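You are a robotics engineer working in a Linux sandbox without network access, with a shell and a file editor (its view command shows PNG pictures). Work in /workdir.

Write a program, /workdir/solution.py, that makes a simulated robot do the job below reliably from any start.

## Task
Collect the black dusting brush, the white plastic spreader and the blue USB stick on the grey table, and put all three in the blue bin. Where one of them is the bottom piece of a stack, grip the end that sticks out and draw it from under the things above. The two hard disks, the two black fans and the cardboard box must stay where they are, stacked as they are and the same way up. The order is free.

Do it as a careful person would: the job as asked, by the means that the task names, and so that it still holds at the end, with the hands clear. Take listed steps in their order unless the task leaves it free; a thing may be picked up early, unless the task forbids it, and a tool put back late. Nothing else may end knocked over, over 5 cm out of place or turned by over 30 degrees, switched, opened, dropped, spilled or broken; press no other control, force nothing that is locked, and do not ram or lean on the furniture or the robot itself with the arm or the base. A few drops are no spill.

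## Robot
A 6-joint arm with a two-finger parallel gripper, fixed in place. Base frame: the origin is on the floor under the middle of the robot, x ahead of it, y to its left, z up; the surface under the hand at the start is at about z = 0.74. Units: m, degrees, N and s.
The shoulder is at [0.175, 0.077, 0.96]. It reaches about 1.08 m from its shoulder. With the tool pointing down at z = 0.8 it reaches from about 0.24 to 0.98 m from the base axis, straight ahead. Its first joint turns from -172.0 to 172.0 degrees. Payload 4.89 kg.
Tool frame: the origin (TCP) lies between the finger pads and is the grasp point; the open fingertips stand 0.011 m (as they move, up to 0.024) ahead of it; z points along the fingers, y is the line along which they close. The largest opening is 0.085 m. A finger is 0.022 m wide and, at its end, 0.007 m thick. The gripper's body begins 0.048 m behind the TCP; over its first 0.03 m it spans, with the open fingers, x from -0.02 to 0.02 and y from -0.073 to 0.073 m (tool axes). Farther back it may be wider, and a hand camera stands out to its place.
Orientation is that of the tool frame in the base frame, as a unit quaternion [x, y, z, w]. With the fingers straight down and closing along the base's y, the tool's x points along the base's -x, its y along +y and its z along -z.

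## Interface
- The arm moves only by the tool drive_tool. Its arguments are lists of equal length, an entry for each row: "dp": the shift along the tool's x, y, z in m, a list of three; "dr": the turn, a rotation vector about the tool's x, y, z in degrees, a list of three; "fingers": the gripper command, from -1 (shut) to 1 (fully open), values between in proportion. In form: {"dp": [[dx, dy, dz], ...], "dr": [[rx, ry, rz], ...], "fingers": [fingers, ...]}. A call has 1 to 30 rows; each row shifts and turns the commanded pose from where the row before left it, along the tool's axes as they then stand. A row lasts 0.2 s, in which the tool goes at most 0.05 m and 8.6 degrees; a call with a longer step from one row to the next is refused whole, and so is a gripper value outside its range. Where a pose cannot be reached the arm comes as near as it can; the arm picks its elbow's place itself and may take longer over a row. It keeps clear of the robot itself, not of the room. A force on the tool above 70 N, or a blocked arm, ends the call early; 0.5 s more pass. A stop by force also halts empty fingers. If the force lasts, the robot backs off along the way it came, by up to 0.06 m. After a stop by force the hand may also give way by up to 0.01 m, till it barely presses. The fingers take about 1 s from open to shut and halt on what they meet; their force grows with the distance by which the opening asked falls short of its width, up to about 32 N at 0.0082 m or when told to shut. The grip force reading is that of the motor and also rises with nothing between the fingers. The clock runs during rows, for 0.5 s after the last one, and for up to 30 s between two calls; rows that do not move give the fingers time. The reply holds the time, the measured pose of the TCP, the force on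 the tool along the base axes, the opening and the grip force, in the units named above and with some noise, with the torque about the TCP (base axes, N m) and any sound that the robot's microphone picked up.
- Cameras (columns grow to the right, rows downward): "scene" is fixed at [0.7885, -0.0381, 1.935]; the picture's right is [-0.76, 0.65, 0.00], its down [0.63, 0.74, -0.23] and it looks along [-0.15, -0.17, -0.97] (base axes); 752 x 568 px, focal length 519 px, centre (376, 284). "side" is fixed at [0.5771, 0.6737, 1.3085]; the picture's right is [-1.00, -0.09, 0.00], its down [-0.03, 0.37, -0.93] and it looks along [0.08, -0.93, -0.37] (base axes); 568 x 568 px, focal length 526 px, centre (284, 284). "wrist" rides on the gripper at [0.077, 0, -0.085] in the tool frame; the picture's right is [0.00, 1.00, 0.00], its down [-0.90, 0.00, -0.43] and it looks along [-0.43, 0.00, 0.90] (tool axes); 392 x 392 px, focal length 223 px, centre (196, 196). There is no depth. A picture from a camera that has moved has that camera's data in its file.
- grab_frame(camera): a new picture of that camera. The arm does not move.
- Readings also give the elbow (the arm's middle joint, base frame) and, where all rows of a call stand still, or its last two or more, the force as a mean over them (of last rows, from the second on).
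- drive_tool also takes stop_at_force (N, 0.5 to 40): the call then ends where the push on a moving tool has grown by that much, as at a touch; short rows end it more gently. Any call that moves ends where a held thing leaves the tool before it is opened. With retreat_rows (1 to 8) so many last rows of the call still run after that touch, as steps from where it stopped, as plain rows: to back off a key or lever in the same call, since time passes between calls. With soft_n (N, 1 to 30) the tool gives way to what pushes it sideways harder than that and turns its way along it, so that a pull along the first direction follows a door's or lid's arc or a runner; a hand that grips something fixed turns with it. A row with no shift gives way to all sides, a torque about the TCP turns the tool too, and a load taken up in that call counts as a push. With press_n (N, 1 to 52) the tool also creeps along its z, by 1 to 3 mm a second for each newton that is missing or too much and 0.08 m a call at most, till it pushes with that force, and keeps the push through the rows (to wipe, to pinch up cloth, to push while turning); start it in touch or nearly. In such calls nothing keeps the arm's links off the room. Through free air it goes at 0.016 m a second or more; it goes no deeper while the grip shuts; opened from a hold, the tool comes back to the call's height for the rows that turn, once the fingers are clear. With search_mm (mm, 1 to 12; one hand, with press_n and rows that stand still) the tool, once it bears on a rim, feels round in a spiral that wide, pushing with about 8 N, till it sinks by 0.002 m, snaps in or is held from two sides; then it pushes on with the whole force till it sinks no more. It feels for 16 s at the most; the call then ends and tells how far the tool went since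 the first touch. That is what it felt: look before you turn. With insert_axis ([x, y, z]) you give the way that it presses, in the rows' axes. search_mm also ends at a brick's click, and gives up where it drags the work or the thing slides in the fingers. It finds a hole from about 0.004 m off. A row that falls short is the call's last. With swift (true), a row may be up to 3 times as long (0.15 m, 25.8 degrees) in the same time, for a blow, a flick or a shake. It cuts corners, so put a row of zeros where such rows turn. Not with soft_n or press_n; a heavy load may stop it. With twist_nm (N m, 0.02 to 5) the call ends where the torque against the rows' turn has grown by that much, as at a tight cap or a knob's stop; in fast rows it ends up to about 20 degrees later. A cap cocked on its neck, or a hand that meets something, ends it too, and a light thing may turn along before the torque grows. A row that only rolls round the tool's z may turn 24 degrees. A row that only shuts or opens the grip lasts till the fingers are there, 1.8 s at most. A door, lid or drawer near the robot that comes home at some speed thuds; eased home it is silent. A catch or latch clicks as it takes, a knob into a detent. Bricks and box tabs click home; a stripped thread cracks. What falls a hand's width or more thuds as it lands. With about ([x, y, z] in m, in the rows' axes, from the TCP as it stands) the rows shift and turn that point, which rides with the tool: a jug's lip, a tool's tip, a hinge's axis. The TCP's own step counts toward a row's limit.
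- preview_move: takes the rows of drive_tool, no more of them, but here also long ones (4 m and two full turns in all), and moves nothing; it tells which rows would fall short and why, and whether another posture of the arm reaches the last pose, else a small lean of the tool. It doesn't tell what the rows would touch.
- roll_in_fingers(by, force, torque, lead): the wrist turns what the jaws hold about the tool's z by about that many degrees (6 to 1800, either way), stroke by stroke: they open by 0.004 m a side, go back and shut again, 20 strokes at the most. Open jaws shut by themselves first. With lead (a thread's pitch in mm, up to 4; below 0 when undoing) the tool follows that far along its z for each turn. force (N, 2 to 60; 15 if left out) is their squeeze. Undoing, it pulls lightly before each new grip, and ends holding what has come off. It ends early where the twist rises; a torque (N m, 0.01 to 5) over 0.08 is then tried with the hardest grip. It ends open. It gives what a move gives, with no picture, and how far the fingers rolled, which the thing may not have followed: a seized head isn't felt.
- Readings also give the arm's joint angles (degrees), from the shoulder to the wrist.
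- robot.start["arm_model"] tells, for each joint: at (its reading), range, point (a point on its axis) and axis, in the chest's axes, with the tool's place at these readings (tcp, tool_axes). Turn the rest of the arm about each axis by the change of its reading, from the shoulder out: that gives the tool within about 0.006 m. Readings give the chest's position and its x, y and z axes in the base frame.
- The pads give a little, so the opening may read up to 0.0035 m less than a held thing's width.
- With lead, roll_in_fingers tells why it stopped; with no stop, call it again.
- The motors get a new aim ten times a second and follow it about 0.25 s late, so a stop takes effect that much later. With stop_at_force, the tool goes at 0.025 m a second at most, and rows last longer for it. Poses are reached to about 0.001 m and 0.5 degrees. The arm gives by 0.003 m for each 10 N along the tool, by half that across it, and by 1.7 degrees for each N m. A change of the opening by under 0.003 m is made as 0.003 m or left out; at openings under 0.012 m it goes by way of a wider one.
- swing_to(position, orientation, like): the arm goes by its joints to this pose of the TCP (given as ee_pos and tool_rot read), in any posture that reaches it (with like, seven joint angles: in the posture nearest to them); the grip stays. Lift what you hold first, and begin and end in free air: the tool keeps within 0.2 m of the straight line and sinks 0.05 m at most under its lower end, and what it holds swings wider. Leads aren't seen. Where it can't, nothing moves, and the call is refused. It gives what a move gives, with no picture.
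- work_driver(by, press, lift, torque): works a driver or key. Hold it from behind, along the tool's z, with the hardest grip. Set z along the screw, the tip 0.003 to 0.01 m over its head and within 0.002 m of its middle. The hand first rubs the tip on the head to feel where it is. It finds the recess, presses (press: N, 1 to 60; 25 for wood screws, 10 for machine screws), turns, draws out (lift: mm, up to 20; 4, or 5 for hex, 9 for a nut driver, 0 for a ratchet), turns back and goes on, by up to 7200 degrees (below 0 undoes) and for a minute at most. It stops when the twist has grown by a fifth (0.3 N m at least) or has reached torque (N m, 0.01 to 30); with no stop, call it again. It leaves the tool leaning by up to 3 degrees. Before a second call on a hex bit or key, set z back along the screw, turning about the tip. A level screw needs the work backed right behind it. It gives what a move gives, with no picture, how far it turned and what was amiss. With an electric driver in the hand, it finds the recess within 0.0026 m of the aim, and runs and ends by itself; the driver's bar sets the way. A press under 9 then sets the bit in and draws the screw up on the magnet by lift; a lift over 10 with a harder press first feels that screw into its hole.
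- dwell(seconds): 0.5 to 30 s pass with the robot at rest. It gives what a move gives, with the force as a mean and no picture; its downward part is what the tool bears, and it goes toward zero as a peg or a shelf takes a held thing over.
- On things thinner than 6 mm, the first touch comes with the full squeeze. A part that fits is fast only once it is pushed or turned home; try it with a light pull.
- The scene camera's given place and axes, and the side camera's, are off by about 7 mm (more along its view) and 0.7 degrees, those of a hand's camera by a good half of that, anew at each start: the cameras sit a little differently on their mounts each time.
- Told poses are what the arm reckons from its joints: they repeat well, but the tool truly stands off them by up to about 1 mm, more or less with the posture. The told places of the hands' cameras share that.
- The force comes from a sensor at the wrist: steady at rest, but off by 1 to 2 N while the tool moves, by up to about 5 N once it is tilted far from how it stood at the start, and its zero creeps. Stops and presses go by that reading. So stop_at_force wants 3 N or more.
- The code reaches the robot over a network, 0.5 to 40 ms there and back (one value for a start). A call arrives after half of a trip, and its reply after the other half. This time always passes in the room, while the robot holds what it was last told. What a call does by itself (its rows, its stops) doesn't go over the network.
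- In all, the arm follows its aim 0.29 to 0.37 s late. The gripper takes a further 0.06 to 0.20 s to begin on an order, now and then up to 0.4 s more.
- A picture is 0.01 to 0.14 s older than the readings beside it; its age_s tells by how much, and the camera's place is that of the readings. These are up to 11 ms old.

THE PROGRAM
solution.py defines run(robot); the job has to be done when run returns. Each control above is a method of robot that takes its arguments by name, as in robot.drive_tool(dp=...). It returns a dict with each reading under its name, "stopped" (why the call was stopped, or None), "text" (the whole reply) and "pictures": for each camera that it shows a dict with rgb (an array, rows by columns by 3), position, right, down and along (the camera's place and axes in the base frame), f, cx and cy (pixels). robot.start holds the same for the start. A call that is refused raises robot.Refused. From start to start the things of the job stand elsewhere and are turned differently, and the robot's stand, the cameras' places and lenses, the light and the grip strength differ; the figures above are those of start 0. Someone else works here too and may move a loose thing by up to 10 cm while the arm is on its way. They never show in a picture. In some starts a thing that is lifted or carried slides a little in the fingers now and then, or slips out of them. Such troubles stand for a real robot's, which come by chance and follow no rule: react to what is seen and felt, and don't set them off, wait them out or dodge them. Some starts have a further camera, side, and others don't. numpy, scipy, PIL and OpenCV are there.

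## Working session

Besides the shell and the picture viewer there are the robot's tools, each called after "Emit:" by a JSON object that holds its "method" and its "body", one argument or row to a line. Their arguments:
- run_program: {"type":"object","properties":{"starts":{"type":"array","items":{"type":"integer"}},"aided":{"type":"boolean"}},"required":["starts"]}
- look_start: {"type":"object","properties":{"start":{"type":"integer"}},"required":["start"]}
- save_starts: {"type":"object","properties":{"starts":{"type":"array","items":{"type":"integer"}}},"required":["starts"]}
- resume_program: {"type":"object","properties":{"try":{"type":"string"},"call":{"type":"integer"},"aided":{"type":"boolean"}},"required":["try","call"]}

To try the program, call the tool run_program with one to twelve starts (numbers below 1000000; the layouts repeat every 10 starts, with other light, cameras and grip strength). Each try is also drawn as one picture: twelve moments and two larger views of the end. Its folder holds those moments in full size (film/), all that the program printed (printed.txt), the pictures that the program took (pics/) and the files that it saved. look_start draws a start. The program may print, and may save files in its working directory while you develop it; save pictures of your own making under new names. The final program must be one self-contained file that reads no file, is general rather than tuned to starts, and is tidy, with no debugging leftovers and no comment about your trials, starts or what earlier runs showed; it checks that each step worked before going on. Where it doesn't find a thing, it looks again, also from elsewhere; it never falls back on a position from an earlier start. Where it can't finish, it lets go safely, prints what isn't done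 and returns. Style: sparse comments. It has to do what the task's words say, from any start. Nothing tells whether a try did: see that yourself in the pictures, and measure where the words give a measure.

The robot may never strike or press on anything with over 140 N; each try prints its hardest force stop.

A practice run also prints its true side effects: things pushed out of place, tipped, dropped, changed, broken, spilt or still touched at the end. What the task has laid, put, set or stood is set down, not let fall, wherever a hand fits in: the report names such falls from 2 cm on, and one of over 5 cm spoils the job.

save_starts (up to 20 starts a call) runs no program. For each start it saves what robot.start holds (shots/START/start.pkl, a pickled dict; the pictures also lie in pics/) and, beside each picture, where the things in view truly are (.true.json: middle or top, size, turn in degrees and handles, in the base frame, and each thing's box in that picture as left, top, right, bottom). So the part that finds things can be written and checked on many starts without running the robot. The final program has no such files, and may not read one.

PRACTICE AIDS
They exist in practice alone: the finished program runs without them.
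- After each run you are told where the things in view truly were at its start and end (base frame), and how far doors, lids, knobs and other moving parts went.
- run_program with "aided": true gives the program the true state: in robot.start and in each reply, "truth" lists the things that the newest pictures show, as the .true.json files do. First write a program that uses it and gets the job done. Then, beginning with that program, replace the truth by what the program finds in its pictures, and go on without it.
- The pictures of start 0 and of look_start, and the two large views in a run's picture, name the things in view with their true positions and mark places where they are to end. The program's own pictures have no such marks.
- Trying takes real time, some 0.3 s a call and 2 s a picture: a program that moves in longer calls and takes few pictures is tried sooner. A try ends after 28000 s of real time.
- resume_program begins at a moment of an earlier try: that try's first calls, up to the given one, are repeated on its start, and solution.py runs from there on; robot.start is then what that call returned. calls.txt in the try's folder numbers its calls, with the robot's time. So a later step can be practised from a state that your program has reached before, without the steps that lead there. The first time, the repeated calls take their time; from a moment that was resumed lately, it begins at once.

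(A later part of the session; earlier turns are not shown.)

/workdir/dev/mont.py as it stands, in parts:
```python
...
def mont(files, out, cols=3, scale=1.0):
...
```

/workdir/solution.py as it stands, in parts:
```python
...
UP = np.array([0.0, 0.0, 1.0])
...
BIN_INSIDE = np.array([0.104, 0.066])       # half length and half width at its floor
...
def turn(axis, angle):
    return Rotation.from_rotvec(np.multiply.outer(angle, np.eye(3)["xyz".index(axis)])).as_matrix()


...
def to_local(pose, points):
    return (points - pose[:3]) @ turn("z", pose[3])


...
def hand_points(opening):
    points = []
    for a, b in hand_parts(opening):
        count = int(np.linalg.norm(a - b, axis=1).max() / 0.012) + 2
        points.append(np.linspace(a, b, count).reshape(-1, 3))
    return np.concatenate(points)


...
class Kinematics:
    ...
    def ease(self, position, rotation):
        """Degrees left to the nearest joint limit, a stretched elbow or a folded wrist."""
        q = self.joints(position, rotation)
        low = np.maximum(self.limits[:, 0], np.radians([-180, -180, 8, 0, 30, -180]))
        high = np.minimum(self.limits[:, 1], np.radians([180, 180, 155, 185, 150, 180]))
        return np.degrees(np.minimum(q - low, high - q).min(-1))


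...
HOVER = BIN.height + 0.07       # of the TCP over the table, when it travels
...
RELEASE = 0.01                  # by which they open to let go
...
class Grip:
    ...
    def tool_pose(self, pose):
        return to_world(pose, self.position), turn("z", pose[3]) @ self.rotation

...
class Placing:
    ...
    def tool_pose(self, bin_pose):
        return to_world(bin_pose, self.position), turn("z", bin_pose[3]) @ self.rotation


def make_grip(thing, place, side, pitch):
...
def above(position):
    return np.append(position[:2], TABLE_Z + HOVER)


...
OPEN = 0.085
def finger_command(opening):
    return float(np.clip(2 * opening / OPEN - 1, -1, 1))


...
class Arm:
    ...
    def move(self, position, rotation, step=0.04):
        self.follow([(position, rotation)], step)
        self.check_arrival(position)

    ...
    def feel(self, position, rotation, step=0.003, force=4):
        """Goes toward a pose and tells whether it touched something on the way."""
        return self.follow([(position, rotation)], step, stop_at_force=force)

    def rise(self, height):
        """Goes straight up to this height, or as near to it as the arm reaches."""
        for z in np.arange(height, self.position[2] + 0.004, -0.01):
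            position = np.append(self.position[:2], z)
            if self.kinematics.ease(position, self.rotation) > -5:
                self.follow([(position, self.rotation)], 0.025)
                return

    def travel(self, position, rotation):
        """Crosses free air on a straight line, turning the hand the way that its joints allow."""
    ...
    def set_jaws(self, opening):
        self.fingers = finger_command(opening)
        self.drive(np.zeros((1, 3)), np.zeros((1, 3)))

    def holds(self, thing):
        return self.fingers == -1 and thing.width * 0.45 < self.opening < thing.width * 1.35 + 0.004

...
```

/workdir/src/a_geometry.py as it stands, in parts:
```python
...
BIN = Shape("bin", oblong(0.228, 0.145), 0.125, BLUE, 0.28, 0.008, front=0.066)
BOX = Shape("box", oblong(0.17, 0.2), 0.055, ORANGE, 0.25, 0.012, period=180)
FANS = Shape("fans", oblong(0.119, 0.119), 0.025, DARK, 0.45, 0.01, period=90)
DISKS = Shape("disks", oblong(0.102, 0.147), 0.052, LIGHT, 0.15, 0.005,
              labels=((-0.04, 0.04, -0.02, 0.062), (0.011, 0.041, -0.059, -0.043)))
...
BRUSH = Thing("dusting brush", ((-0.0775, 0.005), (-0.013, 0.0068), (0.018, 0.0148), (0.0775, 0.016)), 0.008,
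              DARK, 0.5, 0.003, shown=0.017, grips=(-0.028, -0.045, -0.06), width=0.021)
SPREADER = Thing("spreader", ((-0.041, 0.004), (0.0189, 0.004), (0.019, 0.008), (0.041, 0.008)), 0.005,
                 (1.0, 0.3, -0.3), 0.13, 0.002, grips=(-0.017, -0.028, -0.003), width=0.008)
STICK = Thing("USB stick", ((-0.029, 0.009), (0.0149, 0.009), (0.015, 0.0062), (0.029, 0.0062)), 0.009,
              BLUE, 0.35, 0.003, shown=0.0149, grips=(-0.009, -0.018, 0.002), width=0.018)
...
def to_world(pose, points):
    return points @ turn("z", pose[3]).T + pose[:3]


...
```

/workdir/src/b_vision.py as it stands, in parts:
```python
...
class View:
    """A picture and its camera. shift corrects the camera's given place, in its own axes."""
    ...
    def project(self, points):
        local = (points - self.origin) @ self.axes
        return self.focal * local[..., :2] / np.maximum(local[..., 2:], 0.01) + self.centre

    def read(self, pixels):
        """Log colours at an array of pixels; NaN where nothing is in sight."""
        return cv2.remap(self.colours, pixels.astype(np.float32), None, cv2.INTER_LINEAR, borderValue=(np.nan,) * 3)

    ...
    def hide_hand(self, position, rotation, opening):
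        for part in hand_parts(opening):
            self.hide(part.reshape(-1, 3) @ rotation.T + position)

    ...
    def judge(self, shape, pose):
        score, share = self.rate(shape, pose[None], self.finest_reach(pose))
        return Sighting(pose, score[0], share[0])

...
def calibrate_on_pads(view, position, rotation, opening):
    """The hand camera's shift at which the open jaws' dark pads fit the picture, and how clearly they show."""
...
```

```bash
cd /workdir && cat dev/logger.py dev/brief.py dev/data.py; ls runs; ls runs/006_start12 runs/006_start12/pics | head -60
```

```text
import pickle as _pickle, time as _time, traceback as _tb
_NAMES={BRUSH.name:'dusting brush',SPREADER.name:'paste spreader',STICK.name:'usb stick','box':'boxed dvd drive','disks':'yellow-tagged hard disk','fans':'large case fan','bin':'blue spares bin'}
class _Logged:
    def __init__(s, robot):
        s.r = robot; s.start = robot.start; s.Refused = robot.Refused; s.log = [('start', {}, robot.start)]; s.f = open('dev.txt', 'w'); s.T = {}
    def note(s, *a):
        print(*a, file=s.f); s.f.flush()
    def __getattr__(s, name):
        def call(**kw):
            r = getattr(s.r, name)(**kw)
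            s.log.append((name, kw, r))
            for t in r.get('truth', []): s.T[t['name']] = t
            tr = ' '.join(f"{t['name'][:3]}{t['centre']}{t['yaw']:.0f}/{t['tilt']}" for t in r.get('truth', []) if t['name'][:4] in ('dust', 'past', 'usb ', 'blue'))
            if name == 'drive_tool':
                s.note(len(s.log) - 1, r['time'], f"rows {len(kw['dp'])}", 'G' if 'stop_at_force' in kw else '', r['ee_pos'], r['ft_force'], r['opening'], r['finger_force'], (r['stopped'] or '')[:60], r.get('sound', ''), tr)
            else:
                s.note(len(s.log) - 1, name, kw if name == 'grab_frame' else '', tr)
            return r
        return call
def _wrap(cls, name, say):
    f = getattr(cls, name) if cls else globals()[name]
    def g(*a, **k):
        r = f(*a, **k); say(r, *a, **k); return r
    setattr(cls, name, g) if cls else globals().__setitem__(name, g)
def _fit(s, view, shape, *a, **k):
    t = _L.T.get(_NAMES.get(shape.name)); e = ''
    if t:
        d = (np.degrees(s.pose[3]) - t['yaw'] + 90 * (shape is BIN) + shape.period / 2) % shape.period - shape.period / 2
        e = f"err {(s.pose[0]-t['centre'][0])*1e3:.0f} {(s.pose[1]-t['centre'][1])*1e3:.0f} {d:.0f} dz {(s.pose[2]+shape.height/2-t['centre'][2])*1e3:.0f}"
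    _L.note(f"  fit {'S' if view.origin[2] > 1.5 else 'W'} {shape.name.split()[-1]} {np.round(s.pose, 3).tolist()} {s.score:.2f}/{s.share:.2f}", 'near' if k.get('near') is not None else 'wide', e)
_wrap(View, 'search', _fit)
_wrap(None, 'calibrate_on_pads', lambda r, *a: _L.note('  pads', np.round(r[0] * 1e3, 1), round(float(r[1]), 2)))
_wrap(None, 'plan_pick', lambda r, *a: _L.note('  pick', r and (np.round(r.grip.position, 3).tolist(), np.round(r.grip.rotation[:, 0], 2).tolist(), r.spread, round(float(r.draw), 3), round(float(r.ramp), 2), round(float(r.cost), 1))))
_init = Setback.__init__
Setback.__init__ = lambda s, *a: (_init(s, *a), _L.note('  SETBACK', *a))[0]
_run = run
def run(robot):
    global _L
    _L = _Logged(robot); t = _time.process_time()
    try:
        _run(_L)
    finally:
        _L.note('cpu', round(_time.process_time() - t))
        _pickle.dump(_L.log, open('log.pkl', 'wb'))
import sys,re
f,a,b,keep=sys.argv[1],int(sys.argv[2]),int(sys.argv[3]),sys.argv[4].split(',')
pat=sys.argv[5] if len(sys.argv)>5 else '.'
n=0
for l in open(f'runs/{f}/dev.txt'):
    m=re.match(r'(\d+) ',l)
    if m: n=int(m.group(1))
    if a<=n<=b and re.search(pat,l):
        l=re.sub(r'(dus|pas|usb|blu)\[[^\]]*\]\S*',lambda m:m.group(0) if m.group(1) in keep else '',l.rstrip())
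        print(re.sub(r' +',' ',l).replace(', ',',').replace("grab_frame {'camera': ",'pic ').replace('stopped in row','stop')[:170])
import sys,pickle,time,json
exec(open('dev/t_scene.py').read().split("if __name__")[0])
REF={0:[-0.5,1.9,-4.9,0.40,-0.10,0.07],1:[0.7,2.7,-0.4,0.07,-0.02,-0.11],7:[2.0,0.1,-0.4,0.22,-0.04,-0.01],9:[-2.6,0.1,-10.8,0.26,-0.19,0.1]}
REF={k:np.r_[np.array(v[:3])*1e-3,np.radians(v[3:])] for k,v in REF.items()}
def frames(run,cam='wrist'):
    L=pickle.load(open(f'runs/{run}/log.pkl','rb')); T={}
    for i,(n,k,r) in enumerate(L):
        if 'ee_pos' in r: st=r
        for t in r.get('truth',[]): T[t['name']]=t
        if cam in r.get('pictures',{}): yield i,r['pictures'][cam],st,list(T.values()),L[0][2]
def tool(st): return np.array(st['ee_pos']),Rotation.from_quat(st['tool_rot']).as_matrix(),st['opening']
sys.path.insert(0,'dev'); from mont import mont
def marks(v,sh,pose,scale=2,im=None):
    im=draw(v,{},scale) if im is None else im
    pts,nor,foot,top=sh.border; sp=np.exp(1j*pose[3]); pl=complex(*pose[:2])+sp*pts; ow=sp*nor
    fa=((complex(*v.origin[:2])-pl)*ow.conj()).real>0; h=np.where(fa,foot,top)+pose[2]; r=v.finest_reach(pose)
    d=(v.sample((pl-r*ow)[None],h[None])-v.sample((pl+r*ow)[None],h[None]))[0]; m=np.tanh(np.where(pts.real>sh.shown,np.abs(d).max(-1)/.3,d@sh.tone/sh.contrast))
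    for q,k in zip(v.project(np.c_[pl.real,pl.imag,h]),m): cv2.circle(im,tuple(((q+.5)*scale).astype(int).tolist()),1,(0,255,0) if k>.6 else (255,0,0) if k==k else (255,255,0),-1)
    return im
002_start0
003_start0
004_start0
004_start1
004_start2
004_start3
004_start4
004_start5
004_start6
004_start7
005_start0
005_start1
005_start7
005_start9
006_start10
006_start11
006_start12
006_start13
007_start10
runs/006_start12:
calls.txt
dev.txt
film
film.png
log.pkl
pics
printed.txt
solution.py

runs/006_start12/pics:
000_scene.json
000_scene.png
000_side.json
000_side.png
000_wrist.json
000_wrist.png
002_scene.json
002_scene.png
005_wrist.json
005_wrist.png
009_wrist.json
009_wrist.png
012_wrist.json
012_wrist.png
017_wrist.json
017_wrist.png
020_scene.json
020_scene.png
022_wrist.json
022_wrist.png
027_wrist.json
027_wrist.png
035_scene.json
035_scene.png
040_wrist.json
040_wrist.png
048_scene.json
048_scene.png
052_wrist.json
052_wrist.png
054_wrist.json
054_wrist.png
059_wrist.json
059_wrist.png
069_scene.json
069_scene.png
074_scene.json
074_scene.png
076_wrist.json
076_wrist.png
078_scene.json
078_scene.png
082_wrist.json
082_wrist.png
087_wrist.json
087_wrist.png
098_scene.json
098_scene.png
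100_wrist.json
```

```bash
cd /workdir && cat dev/t_scene.py dev/mont.py dev/t_track.py dev/t_plan.py; cat shots/0/pics/*scene.true.json | head -120
```

```text
import sys,pickle,time,json
exec(open('src/a_geometry.py').read()+open('src/b_vision.py').read())
NAMES={BRUSH:'dusting brush',SPREADER:'paste spreader',STICK:'usb stick',BOX:'boxed dvd drive',DISKS:'yellow-tagged hard disk',FANS:'large case fan',BIN:'blue spares bin'}
def truth(things,shape):
    for t in things:
        if t['name']==NAMES[shape]: return np.array([*t['centre'][:2],.74,np.radians(t['yaw']-90*(shape is BIN))])
def err(shape,s,T):
    if T is None: return f'{shape.name[:4]} ? {s.score:.2f}'
    d=(np.degrees(s.pose[3]-T[3])+shape.period/2)%shape.period-shape.period/2
    return f'{shape.name[:4]} {(s.pose[0]-T[0])*1e3:.0f},{(s.pose[1]-T[1])*1e3:.0f},{d:.0f} {s.score:.2f}'
def draw(v,found,scale=2):
    im=cv2.resize(v.picture['rgb'],None,fx=scale,fy=scale,interpolation=cv2.INTER_CUBIC)
    for sh,pose in found.items():
        o=np.array(sh.outline); o=np.r_[o*(1,-1),o[::-1]]
        for z,c in ((0,(0,255,0)),(sh.height,(255,0,0))):
            p=(v.project(to_world(pose,np.c_[o,np.full(len(o),z)]))+.5)*scale-.5
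            cv2.polylines(im,[np.round(p*16).astype(np.int32)],True,c,1,cv2.LINE_AA,4)
        if sh is BIN: cv2.circle(im,tuple(((v.project(to_world(pose,np.array([sh.half,0,sh.front])))+.5)*scale).astype(int).tolist()),4,(255,255,0),-1)
    return im
if __name__=='__main__':
  for n in map(int,sys.argv[1:]):
    st=pickle.load(open(f'shots/{n}/start.pkl','rb')); tr=json.load(open(f'shots/{n}/pics/000_scene.true.json'))['things']
    K=Kinematics(st); q=np.radians(np.delete(st['joint angles'],2)); chain,R=K.frames(q)
    v=View(st["pictures"]["scene"]); v.hide_arm(chain); v.hide_hand(chain[-1],R,st['opening'])
    t0=time.time()
    tab=v.find(TABLE,grid(np.array([.6,0,0,0]),.6,.9,TABLE.grain),.74); out=[f'{n} tab {tab.score:.2f}/{tab.share:.2f} {time.time()-t0:.1f}s']; F={TABLE:tab.pose}
    for sh in (BIN,)+STACKS:
        s=v.find(sh,grid(tab.pose,.56,.31,sh.grain),.74)
        if sh is BIN: s=v.face_bin(s,.03)
        v.hide_blocks(sh,s.pose); F[sh]=s.pose; out.append(err(sh,s,truth(tr,sh)))
    out.append(f'{time.time()-t0:.1f}s')
    for th in (BRUSH,SPREADER,STICK):
        s=v.find_thing(th,grid(tab.pose,.59,.34,th.grain),.74); F[th]=s.pose; out.append(err(th,s,truth(tr,th)))
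    print(' | '.join(out),f'{time.time()-t0:.1f}s')
    im=draw(v,F); im[cv2.resize(np.isnan(v.colours[...,0]).astype(np.uint8),None,fx=2,fy=2)>0]//=2
    cv2.imwrite(f'/tmp/s{n}.png',im[...,::-1])
import sys
from PIL import Image, ImageDraw
def mont(files, out, cols=3, scale=1.0):
    ims=[Image.open(f).convert('RGB') if isinstance(f,str) else Image.fromarray(f) for f in files]
    ims=[im.resize((int(im.width*scale),int(im.height*scale)),Image.BICUBIC) for im in ims]
    w=max(i.width for i in ims); h=max(i.height for i in ims)
    W=Image.new('RGB',(w*cols,h*((len(ims)+cols-1)//cols)))
    for j,im in enumerate(ims):
        W.paste(im,((j%cols)*w,(j//cols)*h))
        if isinstance(files[j],str): ImageDraw.Draw(W).text(((j%cols)*w+3,(j//cols)*h+3),files[j].split('/')[-1],fill=(255,255,0))
    W.save(out)
if __name__=='__main__':
    mont(sys.argv[4:],sys.argv[1],int(sys.argv[2]),float(sys.argv[3]))
exec(open('dev/data.py').read())
rng=np.random.default_rng(0); out={sh:[] for sh in (BIN,)+STACKS}
for run in sys.argv[1:]:
    mount=None
    for i,p,st,T,s0 in frames(run):
        P,R,o=tool(st)
        if mount is None: mount,_=calibrate_on_pads(View(p),P,R,o)
        if P[2]<.92: continue
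        v=View(p,mount); v.hide_hand(P,R,o)
        for sh in out:
            t=truth(T,sh)
            if t is None or v.judge(sh,t).share<.25: continue
            pr=t+[*rng.uniform(-.015,.015,2),0,rng.normal()*.02]
            s=v.refine(sh,pr,.03)
            e=err(sh,s,t)[5:].strip()+f'/{s.share:.2f}'
            if sh is BIN:
                a=v.face_bin(s,.05); b=v.face_bin(v.refine(sh,pr+[0,0,0,np.pi],.03),.05)
                e+=''.join('F' if np.cos(x.pose[3]-t[3])<0 else '' for x in (a,b))
            out[sh].append(f'[{run[-1]}.{i}] '+e)
for sh in out: print(sh.name,' '.join(out[sh]))
import pickle,json,time,numpy as np
exec(open('src/a_geometry.py').read()+open('src/c_planning.py').read())
log=pickle.load(open('runs/002_start0/log.pkl','rb'))
s=pickle.load(open('shots/0/start.pkl','rb')); K=Kinematics(s)
for p,R,j in (([0.8004, -0.1137, 0.9001],tool_rotation(np.pi,np.radians(-30)),[-22.7, 32.7, 0.0, 98.1, 159.2, 78.8, -19.7]),([0.5352, -0.2146, 0.7771],tool_rotation(np.pi/4,np.radians(13.5)),[-45.8, 24.8, 0.0, 123.2, 147.9, 76.5, 89.1]),([0.4034, -0.5586, 0.9429],tool_rotation(np.pi*.75),[-70.3, 25.7, 0.0, 88.0, 113.4, 89.8, -25.3])):
    q=K.joints(np.array(p),R); ch,R2=K.frames(q)
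    print(np.round(np.degrees(q)-np.delete(j,2),1), np.round(ch[-1]-p,4), np.abs(R2-R).max().round(4))
for i in range(10):
    s=pickle.load(open(f'shots/{i}/start.pkl','rb')); K=Kinematics(s)
    T={t['name']:np.array([*t['centre'][:2],.74,np.radians(t.get('yaw',0))]) for t in json.load(open(f'shots/{i}/pics/000_scene.true.json'))['things']}
    stacks={'box':T['boxed dvd drive'],'disks':T['yellow-tagged hard disk'],'fans':T['large case fan']}
    b=T['blue spares bin']-[0,0,0,np.pi/2]
    laid=np.zeros((0,3))
    for th,n in ((BRUSH,'dusting brush'),(SPREADER,'paste spreader'),(STICK,'usb stick')):
        t=time.time()
        o=pick_options(K,th,T[n],stacks,b,th.grips); p=plan_pick(K,o,b,laid); pl=plan_placing(K,p.grip,b,laid)
        G=p.grip.rotation; Ro=pl.rotation@G.T
        print(i,th.name[:5],f'n={len(o)} side {np.sign(G[0,0]):+.0f} pitch {np.degrees(np.arcsin(G[2,0])):+.0f} x {p.grip.position[0]:.3f} draw {p.draw:.3f} c {p.cost:.1f} | room {pl.room*1e3:.1f} cost {pl.cost:.1f} pos {np.round(pl.position,3)} ypr {np.round(Rotation.from_matrix(Ro).as_euler("ZYX",degrees=True))} ease {K.ease(*pl.tool_pose(b)):.0f} t {time.time()-t:.1f}')
        laid=np.concatenate([laid,p.grip.thing_points(pl.position,pl.rotation)[::2]])
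{"time_s": 0.0, "things": [{"name": "dusting brush", "centre": [0.692, -0.467, 0.744], "size": [0.155, 0.032, 0.008], "yaw": -135.0, "tilt": 0, "foot_top_z": [0.74, 0.748], "box": [284, 213, 301, 275]}, {"name": "blue spares bin", "centre": [0.955, -0.114, 0.802], "size": [0.15, 0.235, 0.125], "yaw": -87.0, "tilt": 0, "foot_top_z": [0.74, 0.865], "handles": [[0.841, -0.12, 0.805]], "box": [216, 368, 353, 506]}, {"name": "paste spreader", "centre": [0.53, -0.29, 0.743], "size": [0.082, 0.016, 0.005], "yaw": -135.0, "tilt": 0, "foot_top_z": [0.74, 0.745], "box": [386, 244, 391, 273]}, {"name": "usb stick", "centre": [0.403, -0.559, 0.744], "size": [0.058, 0.018, 0.009], "yaw": -135.0, "tilt": 0, "foot_top_z": [0.74, 0.749], "box": [355, 137, 364, 159]}, {"name": "white-tagged hard disk", "centre": [0.601, -0.559, 0.779], "size": [0.102, 0.026, 0.147], "yaw": -135.0, "tilt": 88, "foot_top_z": [0.763, 0.794], "box": [262, 165, 329, 212]}, {"name": "yellow-tagged hard disk", "centre": [0.601, -0.558, 0.753], "size": [0.102, 0.026, 0.147], "yaw": -135.0, "tilt": 89, "foot_top_z": [0.738, 0.767], "box": [264, 176, 330, 216]}, {"name": "large case fan", "centre": [0.474, -0.346, 0.753], "size": [0.12, 0.12, 0.025], "yaw": -135.0, "tilt": 1, "foot_top_z": [0.74, 0.766], "box": [365, 198, 419, 252]}, {"name": "small case fan", "centre": [0.474, -0.347, 0.776], "size": [0.08, 0.08, 0.025], "yaw": -135.0, "tilt": 1, "foot_top_z": [0.763, 0.789], "box": [374, 202, 411, 240]}, {"name": "boxed dvd drive", "centre": [0.318, -0.643, 0.767], "size": [0.17, 0.2, 0.055], "yaw": -135.0, "tilt": 0, "foot_top_z": [0.74, 0.795], "box": [320, 62, 406, 140]}, {"name": "small fan rotor", "centre": [0.474, -0.347, 0.777], "moves": "turns", "axis": [-0.01, -0.01, 1.0], "pivot": [0.474, -0.347, 0.773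], "now": 0.0, "shut_open": [0.0, 360.0], "box": [378, 206, 408, 234]}, {"name": "large fan rotor", "centre": [0.474, -0.346, 0.754], "moves": "turns", "axis": [-0.01, -0.01, 1.0], "pivot": [0.474, -0.346, 0.75], "now": 0.0, "shut_open": [0.0, 360.0], "box": [369, 202, 415, 245]}]}
```

View /workdir/runs/006_start13/film.png

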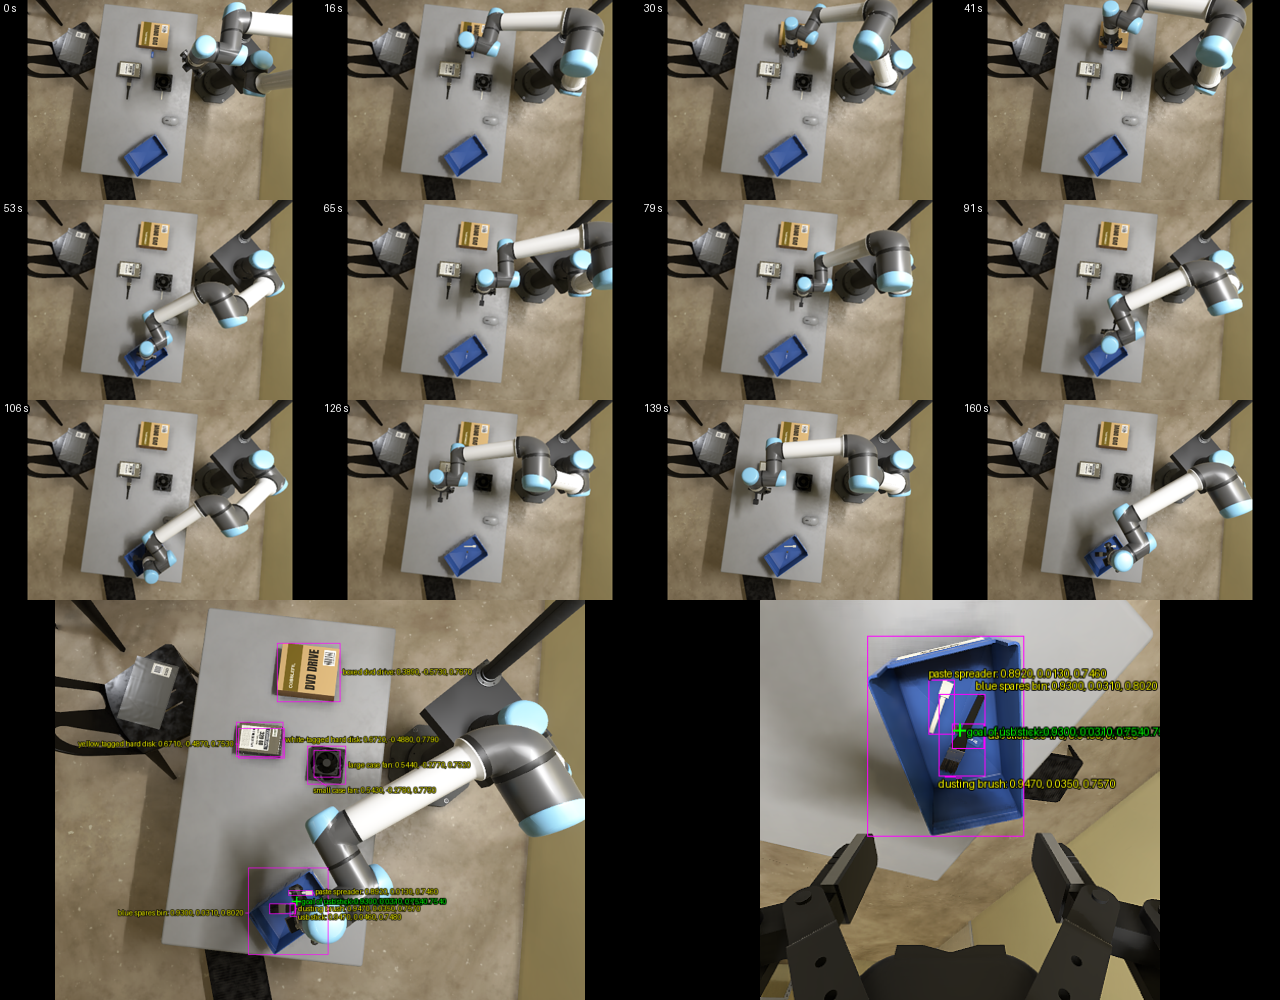

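```bash
cd /workdir && cat > dev/data.py <<'EOF'
import sys,pickle,time,json,glob
exec(''.join(open(f).read() for f in sorted(glob.glob('src/*.py'))))
sys.path.insert(0,'dev'); from mont import mont
NAMES={BRUSH:'dusting brush',SPREADER:'paste spreader',STICK:'usb stick',BOX:'boxed dvd drive',DISKS:'yellow-tagged hard disk',FANS:'large case fan',BIN:'blue spares bin'}
def entry(things,shape):
    for t in things:
        if t['name']==NAMES[shape]: return t
def truth(things,shape):
    t=entry(things,shape)
    if t: return np.array([*t['centre'][:2],t['foot_top_z'][0] if isinstance(shape,Thing) else .74,np.radians(t['yaw']-90*(shape is BIN))])
def err(shape,s,T):
    if T is None: return f'{shape.name[:4]} ? {s.score:.2f}'
    d=(np.degrees(s.pose[3]-T[3])+shape.period/2)%shape.period-shape.period/2
    return f'{shape.name[:4]} {(s.pose[0]-T[0])*1e3:.0f},{(s.pose[1]-T[1])*1e3:.0f},{d:.0f} {s.score:.2f}'
def frames(run,cam='wrist',fresh=False):
    L=pickle.load(open(f'runs/{run}/log.pkl','rb')); T={}
    for i,(n,k,r) in enumerate(L):
        if 'ee_pos' in r: st=r
        for t in r.get('truth',[]): T[t['name']]=t
        if cam in r.get('pictures',{}): yield i,r['pictures'][cam],st,(r.get('truth',[]) if fresh else list(T.values())),L[0][2]
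def tool(st): return np.array(st['ee_pos']),Rotation.from_quat(st['tool_rot']).as_matrix(),st['opening']
def shift_of(run):
    for i,p,st,T,s0 in frames(run): return calibrate_on_pads(View(p),*tool(st))[0]
def ortho(v,p,pose,z,hl,hw,res=.0003):
    x,y=np.meshgrid(np.arange(-hl,hl,res),np.arange(hw,-hw,-res))
    px=v.project(to_world(pose,np.dstack([x,y,np.full(x.shape,z)]))).astype(np.float32)
    return cv2.remap(p['rgb'],px,None,cv2.INTER_CUBIC)
EOF
cat > /tmp/a.py <<'EOF'
exec(open('dev/data.py').read())
ims=[];binims=[]
for run in ['005_start0','005_start1','005_start7','005_start9','006_start10','006_start11','006_start12','006_start13']:
    sh=shift_of(run); n=0;m=0
    for i,p,st,T,s0 in frames(run,fresh=True):
        t=truth(T,STICK)
        if t is None: continue
        v=View(p,sh); v.hide_hand(*tool(st)); d=np.linalg.norm(v.origin-t[:3])
        if v.judge(STICK,t).share<.9 : continue
        im=ortho(v,p,t,.009,.045,.025,.0004); cv2.putText(im,f'{run[-2:]}.{i} {d:.2f}',(2,10),0,.35,(255,255,0))
        if t[2]>.7415 and t[2]<.76 and m<3: binims.append(im); m+=1
        elif t[2]<.7415 and n<3 and d<.33: ims.append(im); n+=1
mont(ims+binims,'/tmp/m.png',6)
EOF
python3 /tmp/a.py
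```

```text
(no output)
```

View /tmp/m.png

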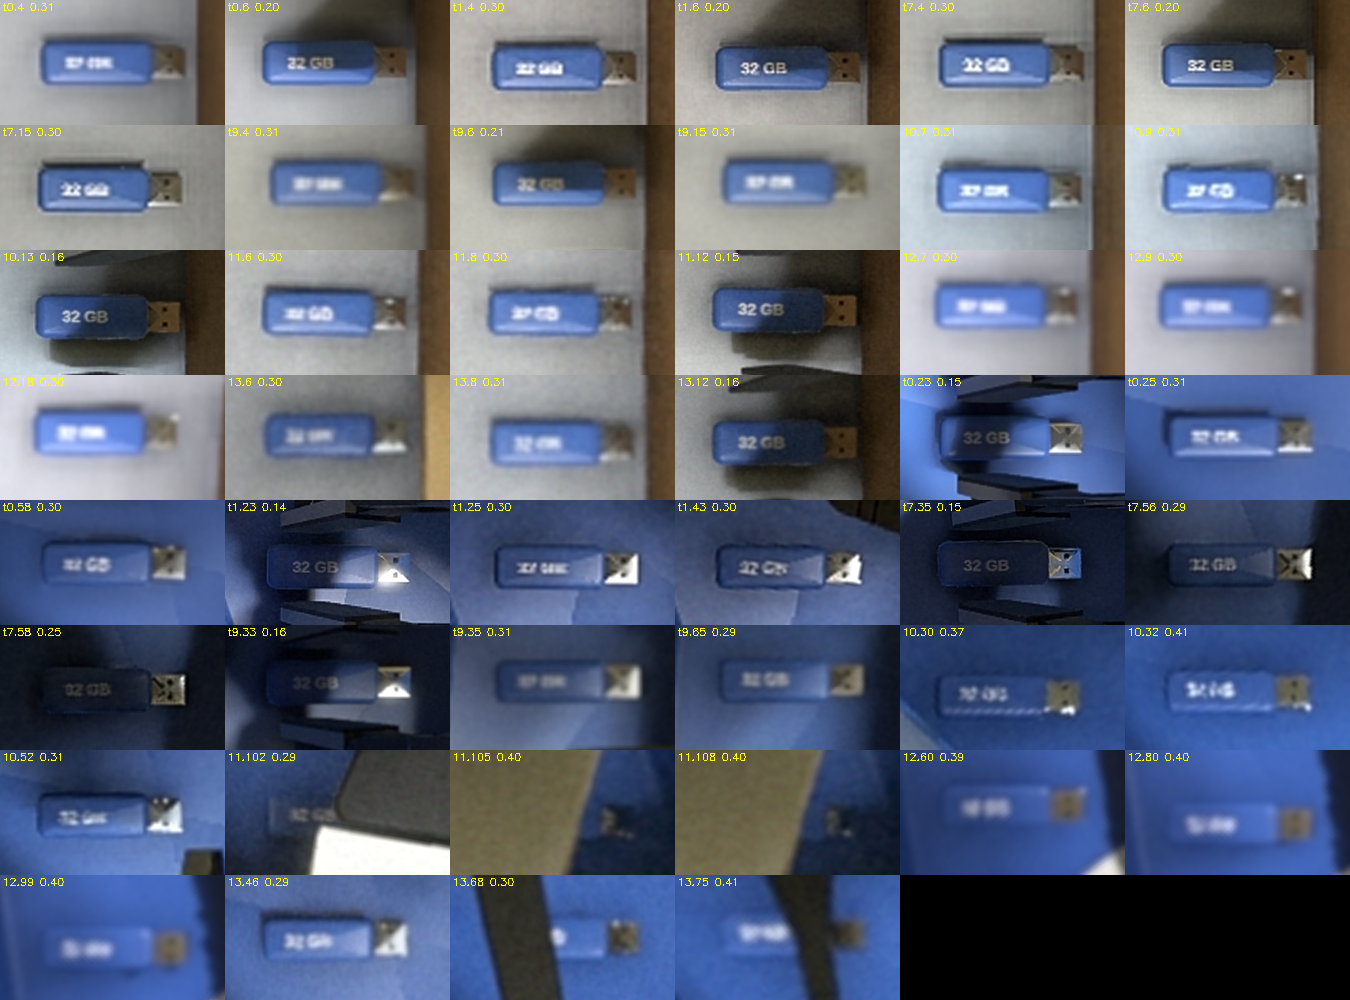

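```bash
cd /workdir && grep -n "SETBACK" -B3 runs/006_start12/dev.txt | cut -c1-260 | head -40; python3 dev/brief.py 006_start12 70 82 pas,blu,usb '^\d' ; sed -n 72,82p runs/006_start12/calls.txt | cut -c1-150; cat dev/drag.py
```

```text
34-12 32.1 rows 13 G [0.4115, -0.4812, 0.7805] [-0.3, 0.3, 0.1] 0.0404 0.1   dus[0.692, -0.397, 0.744]-135/0 blu[0.969, -0.132, 0.802]-51/0 pas[0.53, -0.22, 0.743]-135/0 usb[0.466, -0.532, 0.744]-131/0
35-13 grab_frame {'camera': 'wrist'} dus[0.692, -0.397, 0.744]-135/0 blu[0.969, -0.132, 0.802]-51/0 pas[0.53, -0.22, 0.743]-135/0 usb[0.466, -0.532, 0.744]-131/0
36-  fit W stick [0.394, -0.476, 0.74, 3.916] 0.20/0.72 near err -72 56 -5 dz 0
37:  SETBACK it is no longer between the fingers
--
99-54 grab_frame {'camera': 'scene'} dus[0.692, -0.397, 0.744]-135/0 blu[0.97, -0.132, 0.803]-51/0 pas[0.559, -0.191, 0.908]-136/13 usb[0.983, -0.151, 0.748]119/0
100-55 119.2 rows 30  [0.8131, -0.1538, 0.9345] [-0.1, -0.2, 0.3] 0.008 43.1   dus[0.692, -0.397, 0.744]-135/0 blu[0.97, -0.132, 0.803]-51/0 pas[0.836, -0.16, 0.918]-17/22 usb[0.983, -0.151, 0.748]119/0
101-56 122.7 rows 17  [1.0088, -0.1301, 0.9339] [-0.1, 0.3, 0.4] 0.0 34.9 stopped in row 16: the held thing left the tool; the command  dus[0.692, -0.397, 0.744]-135/0 blu[0.97, -0.132, 0.802]-51/0 pas[1.016, -0.112, 0.746]156/180 usb[0.983, -0.151, 0.748]120/
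102:  SETBACK the arm fell short (stopped in row 16: the held thing left the tool; the commanded pose is now the measured one)
--
131-73 154.9 rows 1  [0.7129, -0.3768, 0.7668] [-0.5, 0.8, 0.2] 0.0196 43.0   dus[0.692, -0.397, 0.745]-135/0 blu[0.97, -0.132, 0.802]-51/0 pas[1.016, -0.112, 0.746]156/180 usb[0.983, -0.151, 0.748]120/0
132-74 156.3 rows 4  [0.7279, -0.3632, 0.7661] [-0.5, 0.7, 0.6] 0.0196 42.9   dus[0.707, -0.383, 0.744]-135/0 blu[0.97, -0.132, 0.802]-51/0 pas[1.016, -0.112, 0.746]156/180 usb[0.983, -0.151, 0.748]120/0
133-75 157.7 rows 9  [0.7274, -0.3624, 0.8723] [-0.2, 0.3, -0.6] 0.0 34.6 stopped in row 5: the held thing left the tool; the commande  dus[0.702, -0.388, 0.744]-136/0 blu[0.97, -0.132, 0.802]-51/0 pas[1.016, -0.112, 0.746]156/180 usb[0.983, -0.151, 0.748]120/
134:  SETBACK it is not in the fingers
--
166-92 190.4 rows 3  [0.7229, -0.3681, 0.767] [-0.2, 0.4, -0.3] 0.0436 0.1   dus[0.702, -0.388, 0.744]-136/0 blu[0.97, -0.132, 0.802]-51/0 pas[1.016, -0.112, 0.746]156/180 usb[0.983, -0.151, 0.748]120/0
167-93 191.8 rows 1  [0.7226, -0.368, 0.7663] [0.0, 0.1, -0.2] 0.0196 42.8   dus[0.702, -0.388, 0.744]-135/0 blu[0.97, -0.132, 0.802]-51/0 pas[1.016, -0.112, 0.746]156/180 usb[0.983, -0.151, 0.748]120/0
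168-94 193.2 rows 9  [0.7221, -0.3676, 0.8725] [-0.7, 0.3, 0.2] 0.0 31.2 stopped in row 5: the held thing left the tool; the commande  dus[0.708, -0.383, 0.744]-136/0 blu[0.97, -0.132, 0.802]-51/0 pas[1.016, -0.112, 0.746]156/180 usb[0.983, -0.151, 0.748]120/0
169:  SETBACK it is not in the fingers
70 149.6 rows 3 [0.7131,-0.3775,0.7797] [0.0,-0.1,0.2] 0.0428 0.1 blu[0.97,-0.132,0.802]-51/0 pas[1.016,-0.112,0.746]156/180 usb[0.983,-0.151,0.748]120/0
71 152.3 rows 13 G [0.7131,-0.3776,0.7639] [0.5,0.3,0.8] 0.0428 0.2 stop 11: the force on the tool changed by as much blu[0.97,-0.132,0.802]-51/0 pas[1.016,-0.112,0.746]1
72 153.5 rows 3 [0.7131,-0.3767,0.766] [0.0,1.0,0.3] 0.0428 0.0 blu[0.97,-0.132,0.802]-51/0 pas[1.016,-0.112,0.746]156/180 usb[0.983,-0.151,0.748]120/0
73 154.9 rows 1 [0.7129,-0.3768,0.7668] [-0.5,0.8,0.2] 0.0196 43.0 blu[0.97,-0.132,0.802]-51/0 pas[1.016,-0.112,0.746]156/180 usb[0.983,-0.151,0.748]120/0
74 156.3 rows 4 [0.7279,-0.3632,0.7661] [-0.5,0.7,0.6] 0.0196 42.9 blu[0.97,-0.132,0.802]-51/0 pas[1.016,-0.112,0.746]156/180 usb[0.983,-0.151,0.748]120/0
75 157.7 rows 9 [0.7274,-0.3624,0.8723] [-0.2,0.3,-0.6] 0.0 34.6 stop 5: the held thing left the tool; the commande blu[0.97,-0.132,0.802]-51/0 pas[1.016,-0.112,0.746]156
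76 159.3 rows 5 [0.7275,-0.3623,0.9349] [-0.4,-0.1,-0.2] 0.0 34.3 blu[0.97,-0.132,0.802]-51/0 pas[1.016,-0.112,0.746]156/180 usb[0.983,-0.151,0.748]120/0
77 161.5 rows 1 [0.7275,-0.3623,0.9348] [-0.3,-0.2,-0.2] 0.0852 0.0 blu[0.97,-0.132,0.802]-51/0 pas[1.016,-0.112,0.746]156/180 usb[0.983,-0.151,0.748]120/0
78 pic 'scene'} blu[0.97,-0.132,0.802]-51/0 pas[1.016,-0.112,0.746]156/180 usb[0.983,-0.151,0.748]120/0
79 164.5 rows 10 [0.8831,-0.1467,1.0379] [0.1,0.3,0.4] 0.0852 0.1 blu[0.97,-0.132,0.802]-51/0 pas[1.016,-0.112,0.746]156/180 usb[0.983,-0.151,0.748]120/0
80 pic 'wrist'} blu[0.97,-0.132,0.802]-51/0 pas[1.016,-0.112,0.746]156/180 usb[0.983,-0.151,0.748]120/0
81 170.8 rows 25 [0.0534,-0.4739,1.0518] [0.6,0.7,-0.6] 0.0852 0.0 blu[0.97,-0.132,0.802]-51/0 pas[1.016,-0.112,0.746]156/180 usb[0.983,-0.151,0.748]120/0
82 pic 'wrist'} blu[0.97,-0.132,0.802]-51/0 pas[1.016,-0.112,0.746]156/180 usb[0.983,-0.151,0.748]120/0
72 153.5 s drive_tool
73 154.9 s drive_tool
74 156.3 s drive_tool
75 157.7 s drive_tool
76 159.3 s drive_tool
77 161.5 s drive_tool
78 161.5 s grab_frame
79 164.5 s drive_tool
80 164.5 s grab_frame
81 170.8 s drive_tool
82 170.8 s grab_frame


def run(robot):
    arm = Arm(robot); T = {}
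    def look():
        for t in robot.grab_frame(camera='scene')['truth'] + robot.grab_frame(camera='wrist')['truth']:
            if 'yaw' in t: T[t['name']] = np.array([*t['centre'][:2], .74, np.radians(t['yaw'])])
    look()
    for thing, name, pitch, dist in ((STICK, 'usb stick', 20, .05), (BRUSH, 'dusting brush', 20, .05), (SPREADER, 'paste spreader', 0, .05), (SPREADER, 'paste spreader', 25, .04), (STICK, 'usb stick', 0, .02)):
        pose = T[name].copy(); side = (thing is SPREADER and pitch > 0) or (thing is STICK and pitch == 0)
        yaw = pose[3] + (np.pi / 2 if side else np.pi)
        R = tool_rotation(yaw, np.radians(-pitch))
        if arm.kinematics.ease(pose[:3] + .03 * UP, R) < 5: print('no ease')
        x = 0 if side or thing is BRUSH else thing.grips[0]
        pts = hand_points(0.0) @ R.T; low = pts[pts[:, 2] < pts[:, 2].min() + .001].mean(0)
        p = to_world(pose, np.array([x, 0, thing.height])) - low
        arm.set_jaws(0); arm.travel(above(p), R); arm.move(p + .01 * UP, R)
        t = arm.feel(p - .006 * UP, R, .002); dz = arm.position[2] - p[2]
        d = dist * np.array([np.cos(yaw), np.sin(yaw), 0]); p0 = arm.position
        arm.follow([(arm.position + d, R)], .004, press_n=4)
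        print(thing.name, pitch, t, round(dz, 4), 'tool', np.round(arm.position - p0, 4), arm.state['ft_force'], arm.state['stopped'], end=' ')
        arm.rise(.74 + HOVER); look()
        print('thing', np.round(T[name] - pose, 3))
```

```bash
cd /workdir && cat > /tmp/exp.py <<'EOF'


def run(robot):
    import pickle
    if 'arm_model' not in robot.start:
        print('no arm model'); s = pickle.load(open('/workdir/shots/12/start.pkl', 'rb')); robot.start['arm_model'] = s['arm_model']
    arm = Arm(robot); T = {}
    arm.set_jaws(OPEN)
    for t in robot.grab_frame(camera='scene')['truth'] + robot.grab_frame(camera='wrist')['truth']:
        if 'yaw' in t: T[t['name']] = np.array([*t['centre'][:2], .74, np.radians(t['yaw'])])
    b = T['blue spares bin'] - (0, 0, 0, np.pi / 2); pose = T['paste spreader'] + (0, 0, .004, 0); th = SPREADER
    best = (-1,)
    for place, side, pitch, skew in product((-.028, -.017, -.003, .008), (-1, 1), np.radians([0, 8, -8, 16, -16, 24, -24, 32, -32]), np.radians([0, 15, -15, 30, -30])):
        g = make_grip(th, place, side, pitch); c = to_world(pose, np.array([place, 0, 0])); yaw = pose[3] + skew
        p2 = np.append(c - turn('z', yaw)[:, 0] * place, yaw); p, r = g.tool_pose(p2)
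        if min(arm.kinematics.ease(p, r), arm.kinematics.ease(above(p), r)) < 5: continue
        q = to_local(b, hand_points(.04) @ r.T + p); q = q[q[:, 2] < .135]
        room = (BIN_INSIDE - np.abs(q[:, :2])).min()
        if room > best[0]: best = (room, place, side, pitch, skew, p, r)
    print(best[:5]); p, r = best[-2:]
    arm.fingers = finger_command(.04); arm.travel(above(p), r); arm.move(p + .14 * UP, r)
    print(arm.feel(p + .013 * UP, r, .005, 6)); robot.grab_frame(camera='wrist')
    print(arm.feel(p - .009 * UP, r, .002), arm.position - p)
    arm.move(arm.position + .002 * UP, r); arm.set_jaws(0); print(arm.opening)
    arm.move(arm.position + .03 * UP, r, .01); print(arm.opening); robot.grab_frame(camera='wrist')
    print(arm.feel(p - .009 * UP, r, .003), arm.position - p); arm.set_jaws(arm.opening + RELEASE); arm.rise(.74 + HOVER)
EOF
cat src/a*.py src/b*.py src/c*.py src/d*.py /tmp/exp.py > solution.py
```

```text
(no output)
```

Emit:
{"method": "resume_program", "body": {
  "try": "006_start12",
  "call": 56,
  "aided": true
}}

```text
start 12: the program ran to its end; ended at 155 s after 16 calls; force stops 0; side effects: spreader was dropped, not set down; paste spreader was let fall 16 cm into its place; picture: runs/008_start12/film.png
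truly, at the start (base frame, m): dusting brush middle [0.692, -0.397, 0.744], turned -135.0 degrees; blue spares bin middle [0.969, -0.132, 0.802], turned -51.0 degrees; paste spreader middle [0.53, -0.22, 0.743], turned -135.0 degrees; usb stick middle [0.403, -0.488, 0.744], turned -135.0 degrees; white-tagged hard disk middle [0.601, -0.488, 0.779], turned -135.0 degrees; yellow-tagged hard disk middle [0.601, -0.487, 0.753], turned -135.0 degrees; large case fan middle [0.474, -0.276, 0.753], turned -135.0 degrees; small case fan middle [0.474, -0.276, 0.776], turned -135.0 degrees; boxed dvd drive middle [0.318, -0.573, 0.767], turned -135.0 degrees; small fan rotor middle [0.474, -0.276, 0.777], turned to 0.0 degrees (shut 0.0, open 360.0); large fan rotor middle [0.474, -0.276, 0.754], turned to 0.0 degrees (shut 0.0, open 360.0); computer mouse middle [0.601, -0.035, 0.759], turned -135.0 degrees
truly, at the end (base frame, m): dusting brush middle [0.692, -0.397, 0.744], turned -135.0 degrees; blue spares bin middle [0.97, -0.132, 0.802], turned -51.0 degrees; paste spreader middle [1.017, -0.115, 0.746], turned -174.0 degrees; usb stick middle [0.983, -0.151, 0.748], turned 120.0 degrees; white-tagged hard disk middle [0.601, -0.488, 0.779], turned -135.0 degrees; yellow-tagged hard disk middle [0.601, -0.487, 0.753], turned -135.0 degrees; large case fan middle [0.473, -0.275, 0.752], turned -134.0 degrees; small case fan middle [0.473, -0.276, 0.775], turned -134.0 degrees; boxed dvd drive middle [0.318, -0.573, 0.767], turned -135.0 degrees
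truly, parts that move: small fan rotor turns from 0 (shut) to 360 (open) degrees: 0 at the start, 0 to 0 on the way, 0 at the end; large fan rotor turns from 0 (shut) to 360 (open) degrees: 0 at the start, 0 to 0 on the way, 0 at the end
(np.float64(0.0012739240347373754), -0.003, -1, np.float64(0.4188790204786391), np.float64(0.5235987755982988))
False
True [-0.00045428  0.00012358 -0.00271493]
0.008
0.008
True [-3.54280567e-04  2.35781489e-05  4.85068815e-04]
```

```bash
cd /workdir && python3 - <<'EOF'
s=open('/tmp/exp.py').read()
s=s.replace("arm.move(arm.position + .03 * UP, r, .01); print(arm.opening); robot.grab_frame(camera='wrist')","arm.rise(.74 + HOVER); print(arm.opening, arm.state['stopped']); robot.grab_frame(camera='wrist')")
s=s.replace("print(arm.feel(p - .009 * UP, r, .003), arm.position - p);","print(arm.feel(p - .009 * UP, r, .005), arm.position - p, arm.opening);")
open('/tmp/exp.py','w').write(s)
EOF
cat src/a*.py src/b*.py src/c*.py src/d*.py /tmp/exp.py > solution.py
```

```text
(no output)
```

Emit:
{"method": "resume_program", "body": {
  "try": "006_start12",
  "call": 56,
  "aided": true
}}

```text
start 12: the program ran to its end; ended at 155 s after 16 calls; force stops 0; side effects: spreader was dropped, not set down; paste spreader was let fall 14 cm into its place; picture: runs/009_start12/film.png
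truly, at the start (base frame, m): dusting brush middle [0.692, -0.397, 0.744], turned -135.0 degrees; blue spares bin middle [0.969, -0.132, 0.802], turned -51.0 degrees; paste spreader middle [0.53, -0.22, 0.743], turned -135.0 degrees; usb stick middle [0.403, -0.488, 0.744], turned -135.0 degrees; white-tagged hard disk middle [0.601, -0.488, 0.779], turned -135.0 degrees; yellow-tagged hard disk middle [0.601, -0.487, 0.753], turned -135.0 degrees; large case fan middle [0.474, -0.276, 0.753], turned -135.0 degrees; small case fan middle [0.474, -0.276, 0.776], turned -135.0 degrees; boxed dvd drive middle [0.318, -0.573, 0.767], turned -135.0 degrees; small fan rotor middle [0.474, -0.276, 0.777], turned to 0.0 degrees (shut 0.0, open 360.0); large fan rotor middle [0.474, -0.276, 0.754], turned to 0.0 degrees (shut 0.0, open 360.0); computer mouse middle [0.601, -0.035, 0.759], turned -135.0 degrees
truly, at the end (base frame, m): dusting brush middle [0.692, -0.397, 0.744], turned -135.0 degrees; blue spares bin middle [0.97, -0.132, 0.802], turned -51.0 degrees; paste spreader middle [1.02, -0.121, 0.746], turned 147.0 degrees; usb stick middle [0.972, -0.169, 0.748], turned 133.0 degrees; white-tagged hard disk middle [0.601, -0.488, 0.779], turned -135.0 degrees; yellow-tagged hard disk middle [0.601, -0.487, 0.753], turned -135.0 degrees; large case fan middle [0.473, -0.275, 0.752], turned -134.0 degrees; small case fan middle [0.473, -0.276, 0.775], turned -134.0 degrees; boxed dvd drive middle [0.318, -0.573, 0.767], turned -135.0 degrees
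truly, parts that move: small fan rotor turns from 0 (shut) to 360 (open) degrees: 0 at the start, 0 to 0 on the way, 0 at the end; large fan rotor turns from 0 (shut) to 360 (open) degrees: 0 at the start, 0 to 0 on the way, 0 at the end
(np.float64(0.00045159560094888695), 0.008, 1, np.float64(-0.5585053606381855), np.float64(0.2617993877991494))
False
True [ 0.00018415  0.00044634 -0.00257537]
0.008
0.0 stopped in row 9: the held thing left the tool; the commanded pose is now the measured one
True [ 0.00158415 -0.00045366  0.00332463] 0.0
```

```bash
cd /workdir && python3 - <<'EOF'
s=open('/tmp/exp.py').read()
s=s.replace("def run(robot):","def once(robot, arm):").replace("    arm = Arm(robot); T = {}\n","    T = {}\n")
a=s.index("    import pickle"); b=s.index("    T = {}")
s=s[:a]+s[b:]
s=s.replace("    print(arm.feel(p - .009 * UP, r, .005)","    if not arm.holds(th): return False\n    print(arm.feel(p - .009 * UP, r, .005)").replace("; arm.set_jaws(arm.opening + RELEASE); arm.rise(.74 + HOVER)","; ok = arm.holds(th); arm.set_jaws(arm.opening + RELEASE); arm.rise(.74 + HOVER); return ok")
s=s.replace("print(best[:5])","print(np.round(pose,3), np.round(best[:5],3))").replace("    arm.set_jaws(OPEN)\n","    arm.rise(.74 + HOVER); arm.set_jaws(OPEN)\n")
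s+='''

def run(robot):
    arm = Arm(robot)
    for _ in range(4):
        if once(robot, arm): break
'''
open('/tmp/exp.py','w').write(s)
EOF
cat src/a*.py src/b*.py src/c*.py src/d*.py /tmp/exp.py > solution.py
```

```text
(no output)
```

Emit:
{"method": "resume_program", "body": {
  "try": "006_start12",
  "call": 56,
  "aided": true
}}

```text
start 12: the program ran to its end; ended at 191 s after 48 calls; force stops 0; side effects: spreader was dropped, not set down; paste spreader was let fall 15 cm into its place; picture: runs/010_start12/film.png
truly, at the start (base frame, m): dusting brush middle [0.692, -0.397, 0.744], turned -135.0 degrees; blue spares bin middle [0.969, -0.132, 0.802], turned -51.0 degrees; paste spreader middle [0.53, -0.22, 0.743], turned -135.0 degrees; usb stick middle [0.403, -0.488, 0.744], turned -135.0 degrees; white-tagged hard disk middle [0.601, -0.488, 0.779], turned -135.0 degrees; yellow-tagged hard disk middle [0.601, -0.487, 0.753], turned -135.0 degrees; large case fan middle [0.474, -0.276, 0.753], turned -135.0 degrees; small case fan middle [0.474, -0.276, 0.776], turned -135.0 degrees; boxed dvd drive middle [0.318, -0.573, 0.767], turned -135.0 degrees; small fan rotor middle [0.474, -0.276, 0.777], turned to 0.0 degrees (shut 0.0, open 360.0); large fan rotor middle [0.474, -0.276, 0.754], turned to 0.0 degrees (shut 0.0, open 360.0); computer mouse middle [0.601, -0.035, 0.759], turned -135.0 degrees
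truly, at the end (base frame, m): dusting brush middle [0.692, -0.397, 0.744], turned -135.0 degrees; blue spares bin middle [0.971, -0.132, 0.802], turned -51.0 degrees; paste spreader middle [1.006, -0.09, 0.746], turned -4.0 degrees; usb stick middle [0.984, -0.151, 0.748], turned 119.0 degrees; white-tagged hard disk middle [0.601, -0.488, 0.779], turned -135.0 degrees; yellow-tagged hard disk middle [0.601, -0.487, 0.753], turned -135.0 degrees; large case fan middle [0.473, -0.275, 0.752], turned -134.0 degrees; small case fan middle [0.473, -0.276, 0.775], turned -134.0 degrees; boxed dvd drive middle [0.318, -0.573, 0.767], turned -135.0 degrees; computer mouse middle [0.601, -0.035, 0.759], turned -135.0 degrees
truly, parts that move: small fan rotor turns from 0 (shut) to 360 (open) degrees: 0 at the start, 0 to 0 on the way, 0 at the end; large fan rotor turns from 0 (shut) to 360 (open) degrees: 0 at the start, 0 to 0 on the way, 0 at the end
[ 1.005 -0.09   0.744 -0.07 ] [-0.012 -0.003  1.     0.279 -0.524]
True
True [-0.00104726  0.00025258  0.02606548]
0.0
0.0 None
[ 1.005 -0.09   0.744 -0.07 ] [-0.012 -0.003  1.     0.279 -0.524]
True
True [ 0.00075274 -0.00044742  0.02706548]
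0.0
0.0 None
[ 1.006 -0.09   0.744 -0.07 ] [-0.011 -0.003  1.     0.279 -0.524]
True
True [ 5.27368276e-05 -3.47417512e-04  2.68654797e-02]
0.0
0.0 None
[ 1.006 -0.09   0.744 -0.07 ] [-0.011 -0.003  1.     0.279 -0.524]
True
True [-1.14726317e-03  5.25824879e-05  2.64654797e-02]
0.0
0.0 None
```

```bash
cd /workdir && tail -3 runs/008_start12/calls.txt
```

```text
70 151.2 s drive_tool
71 152.4 s drive_tool
72 154.8 s drive_tool
```

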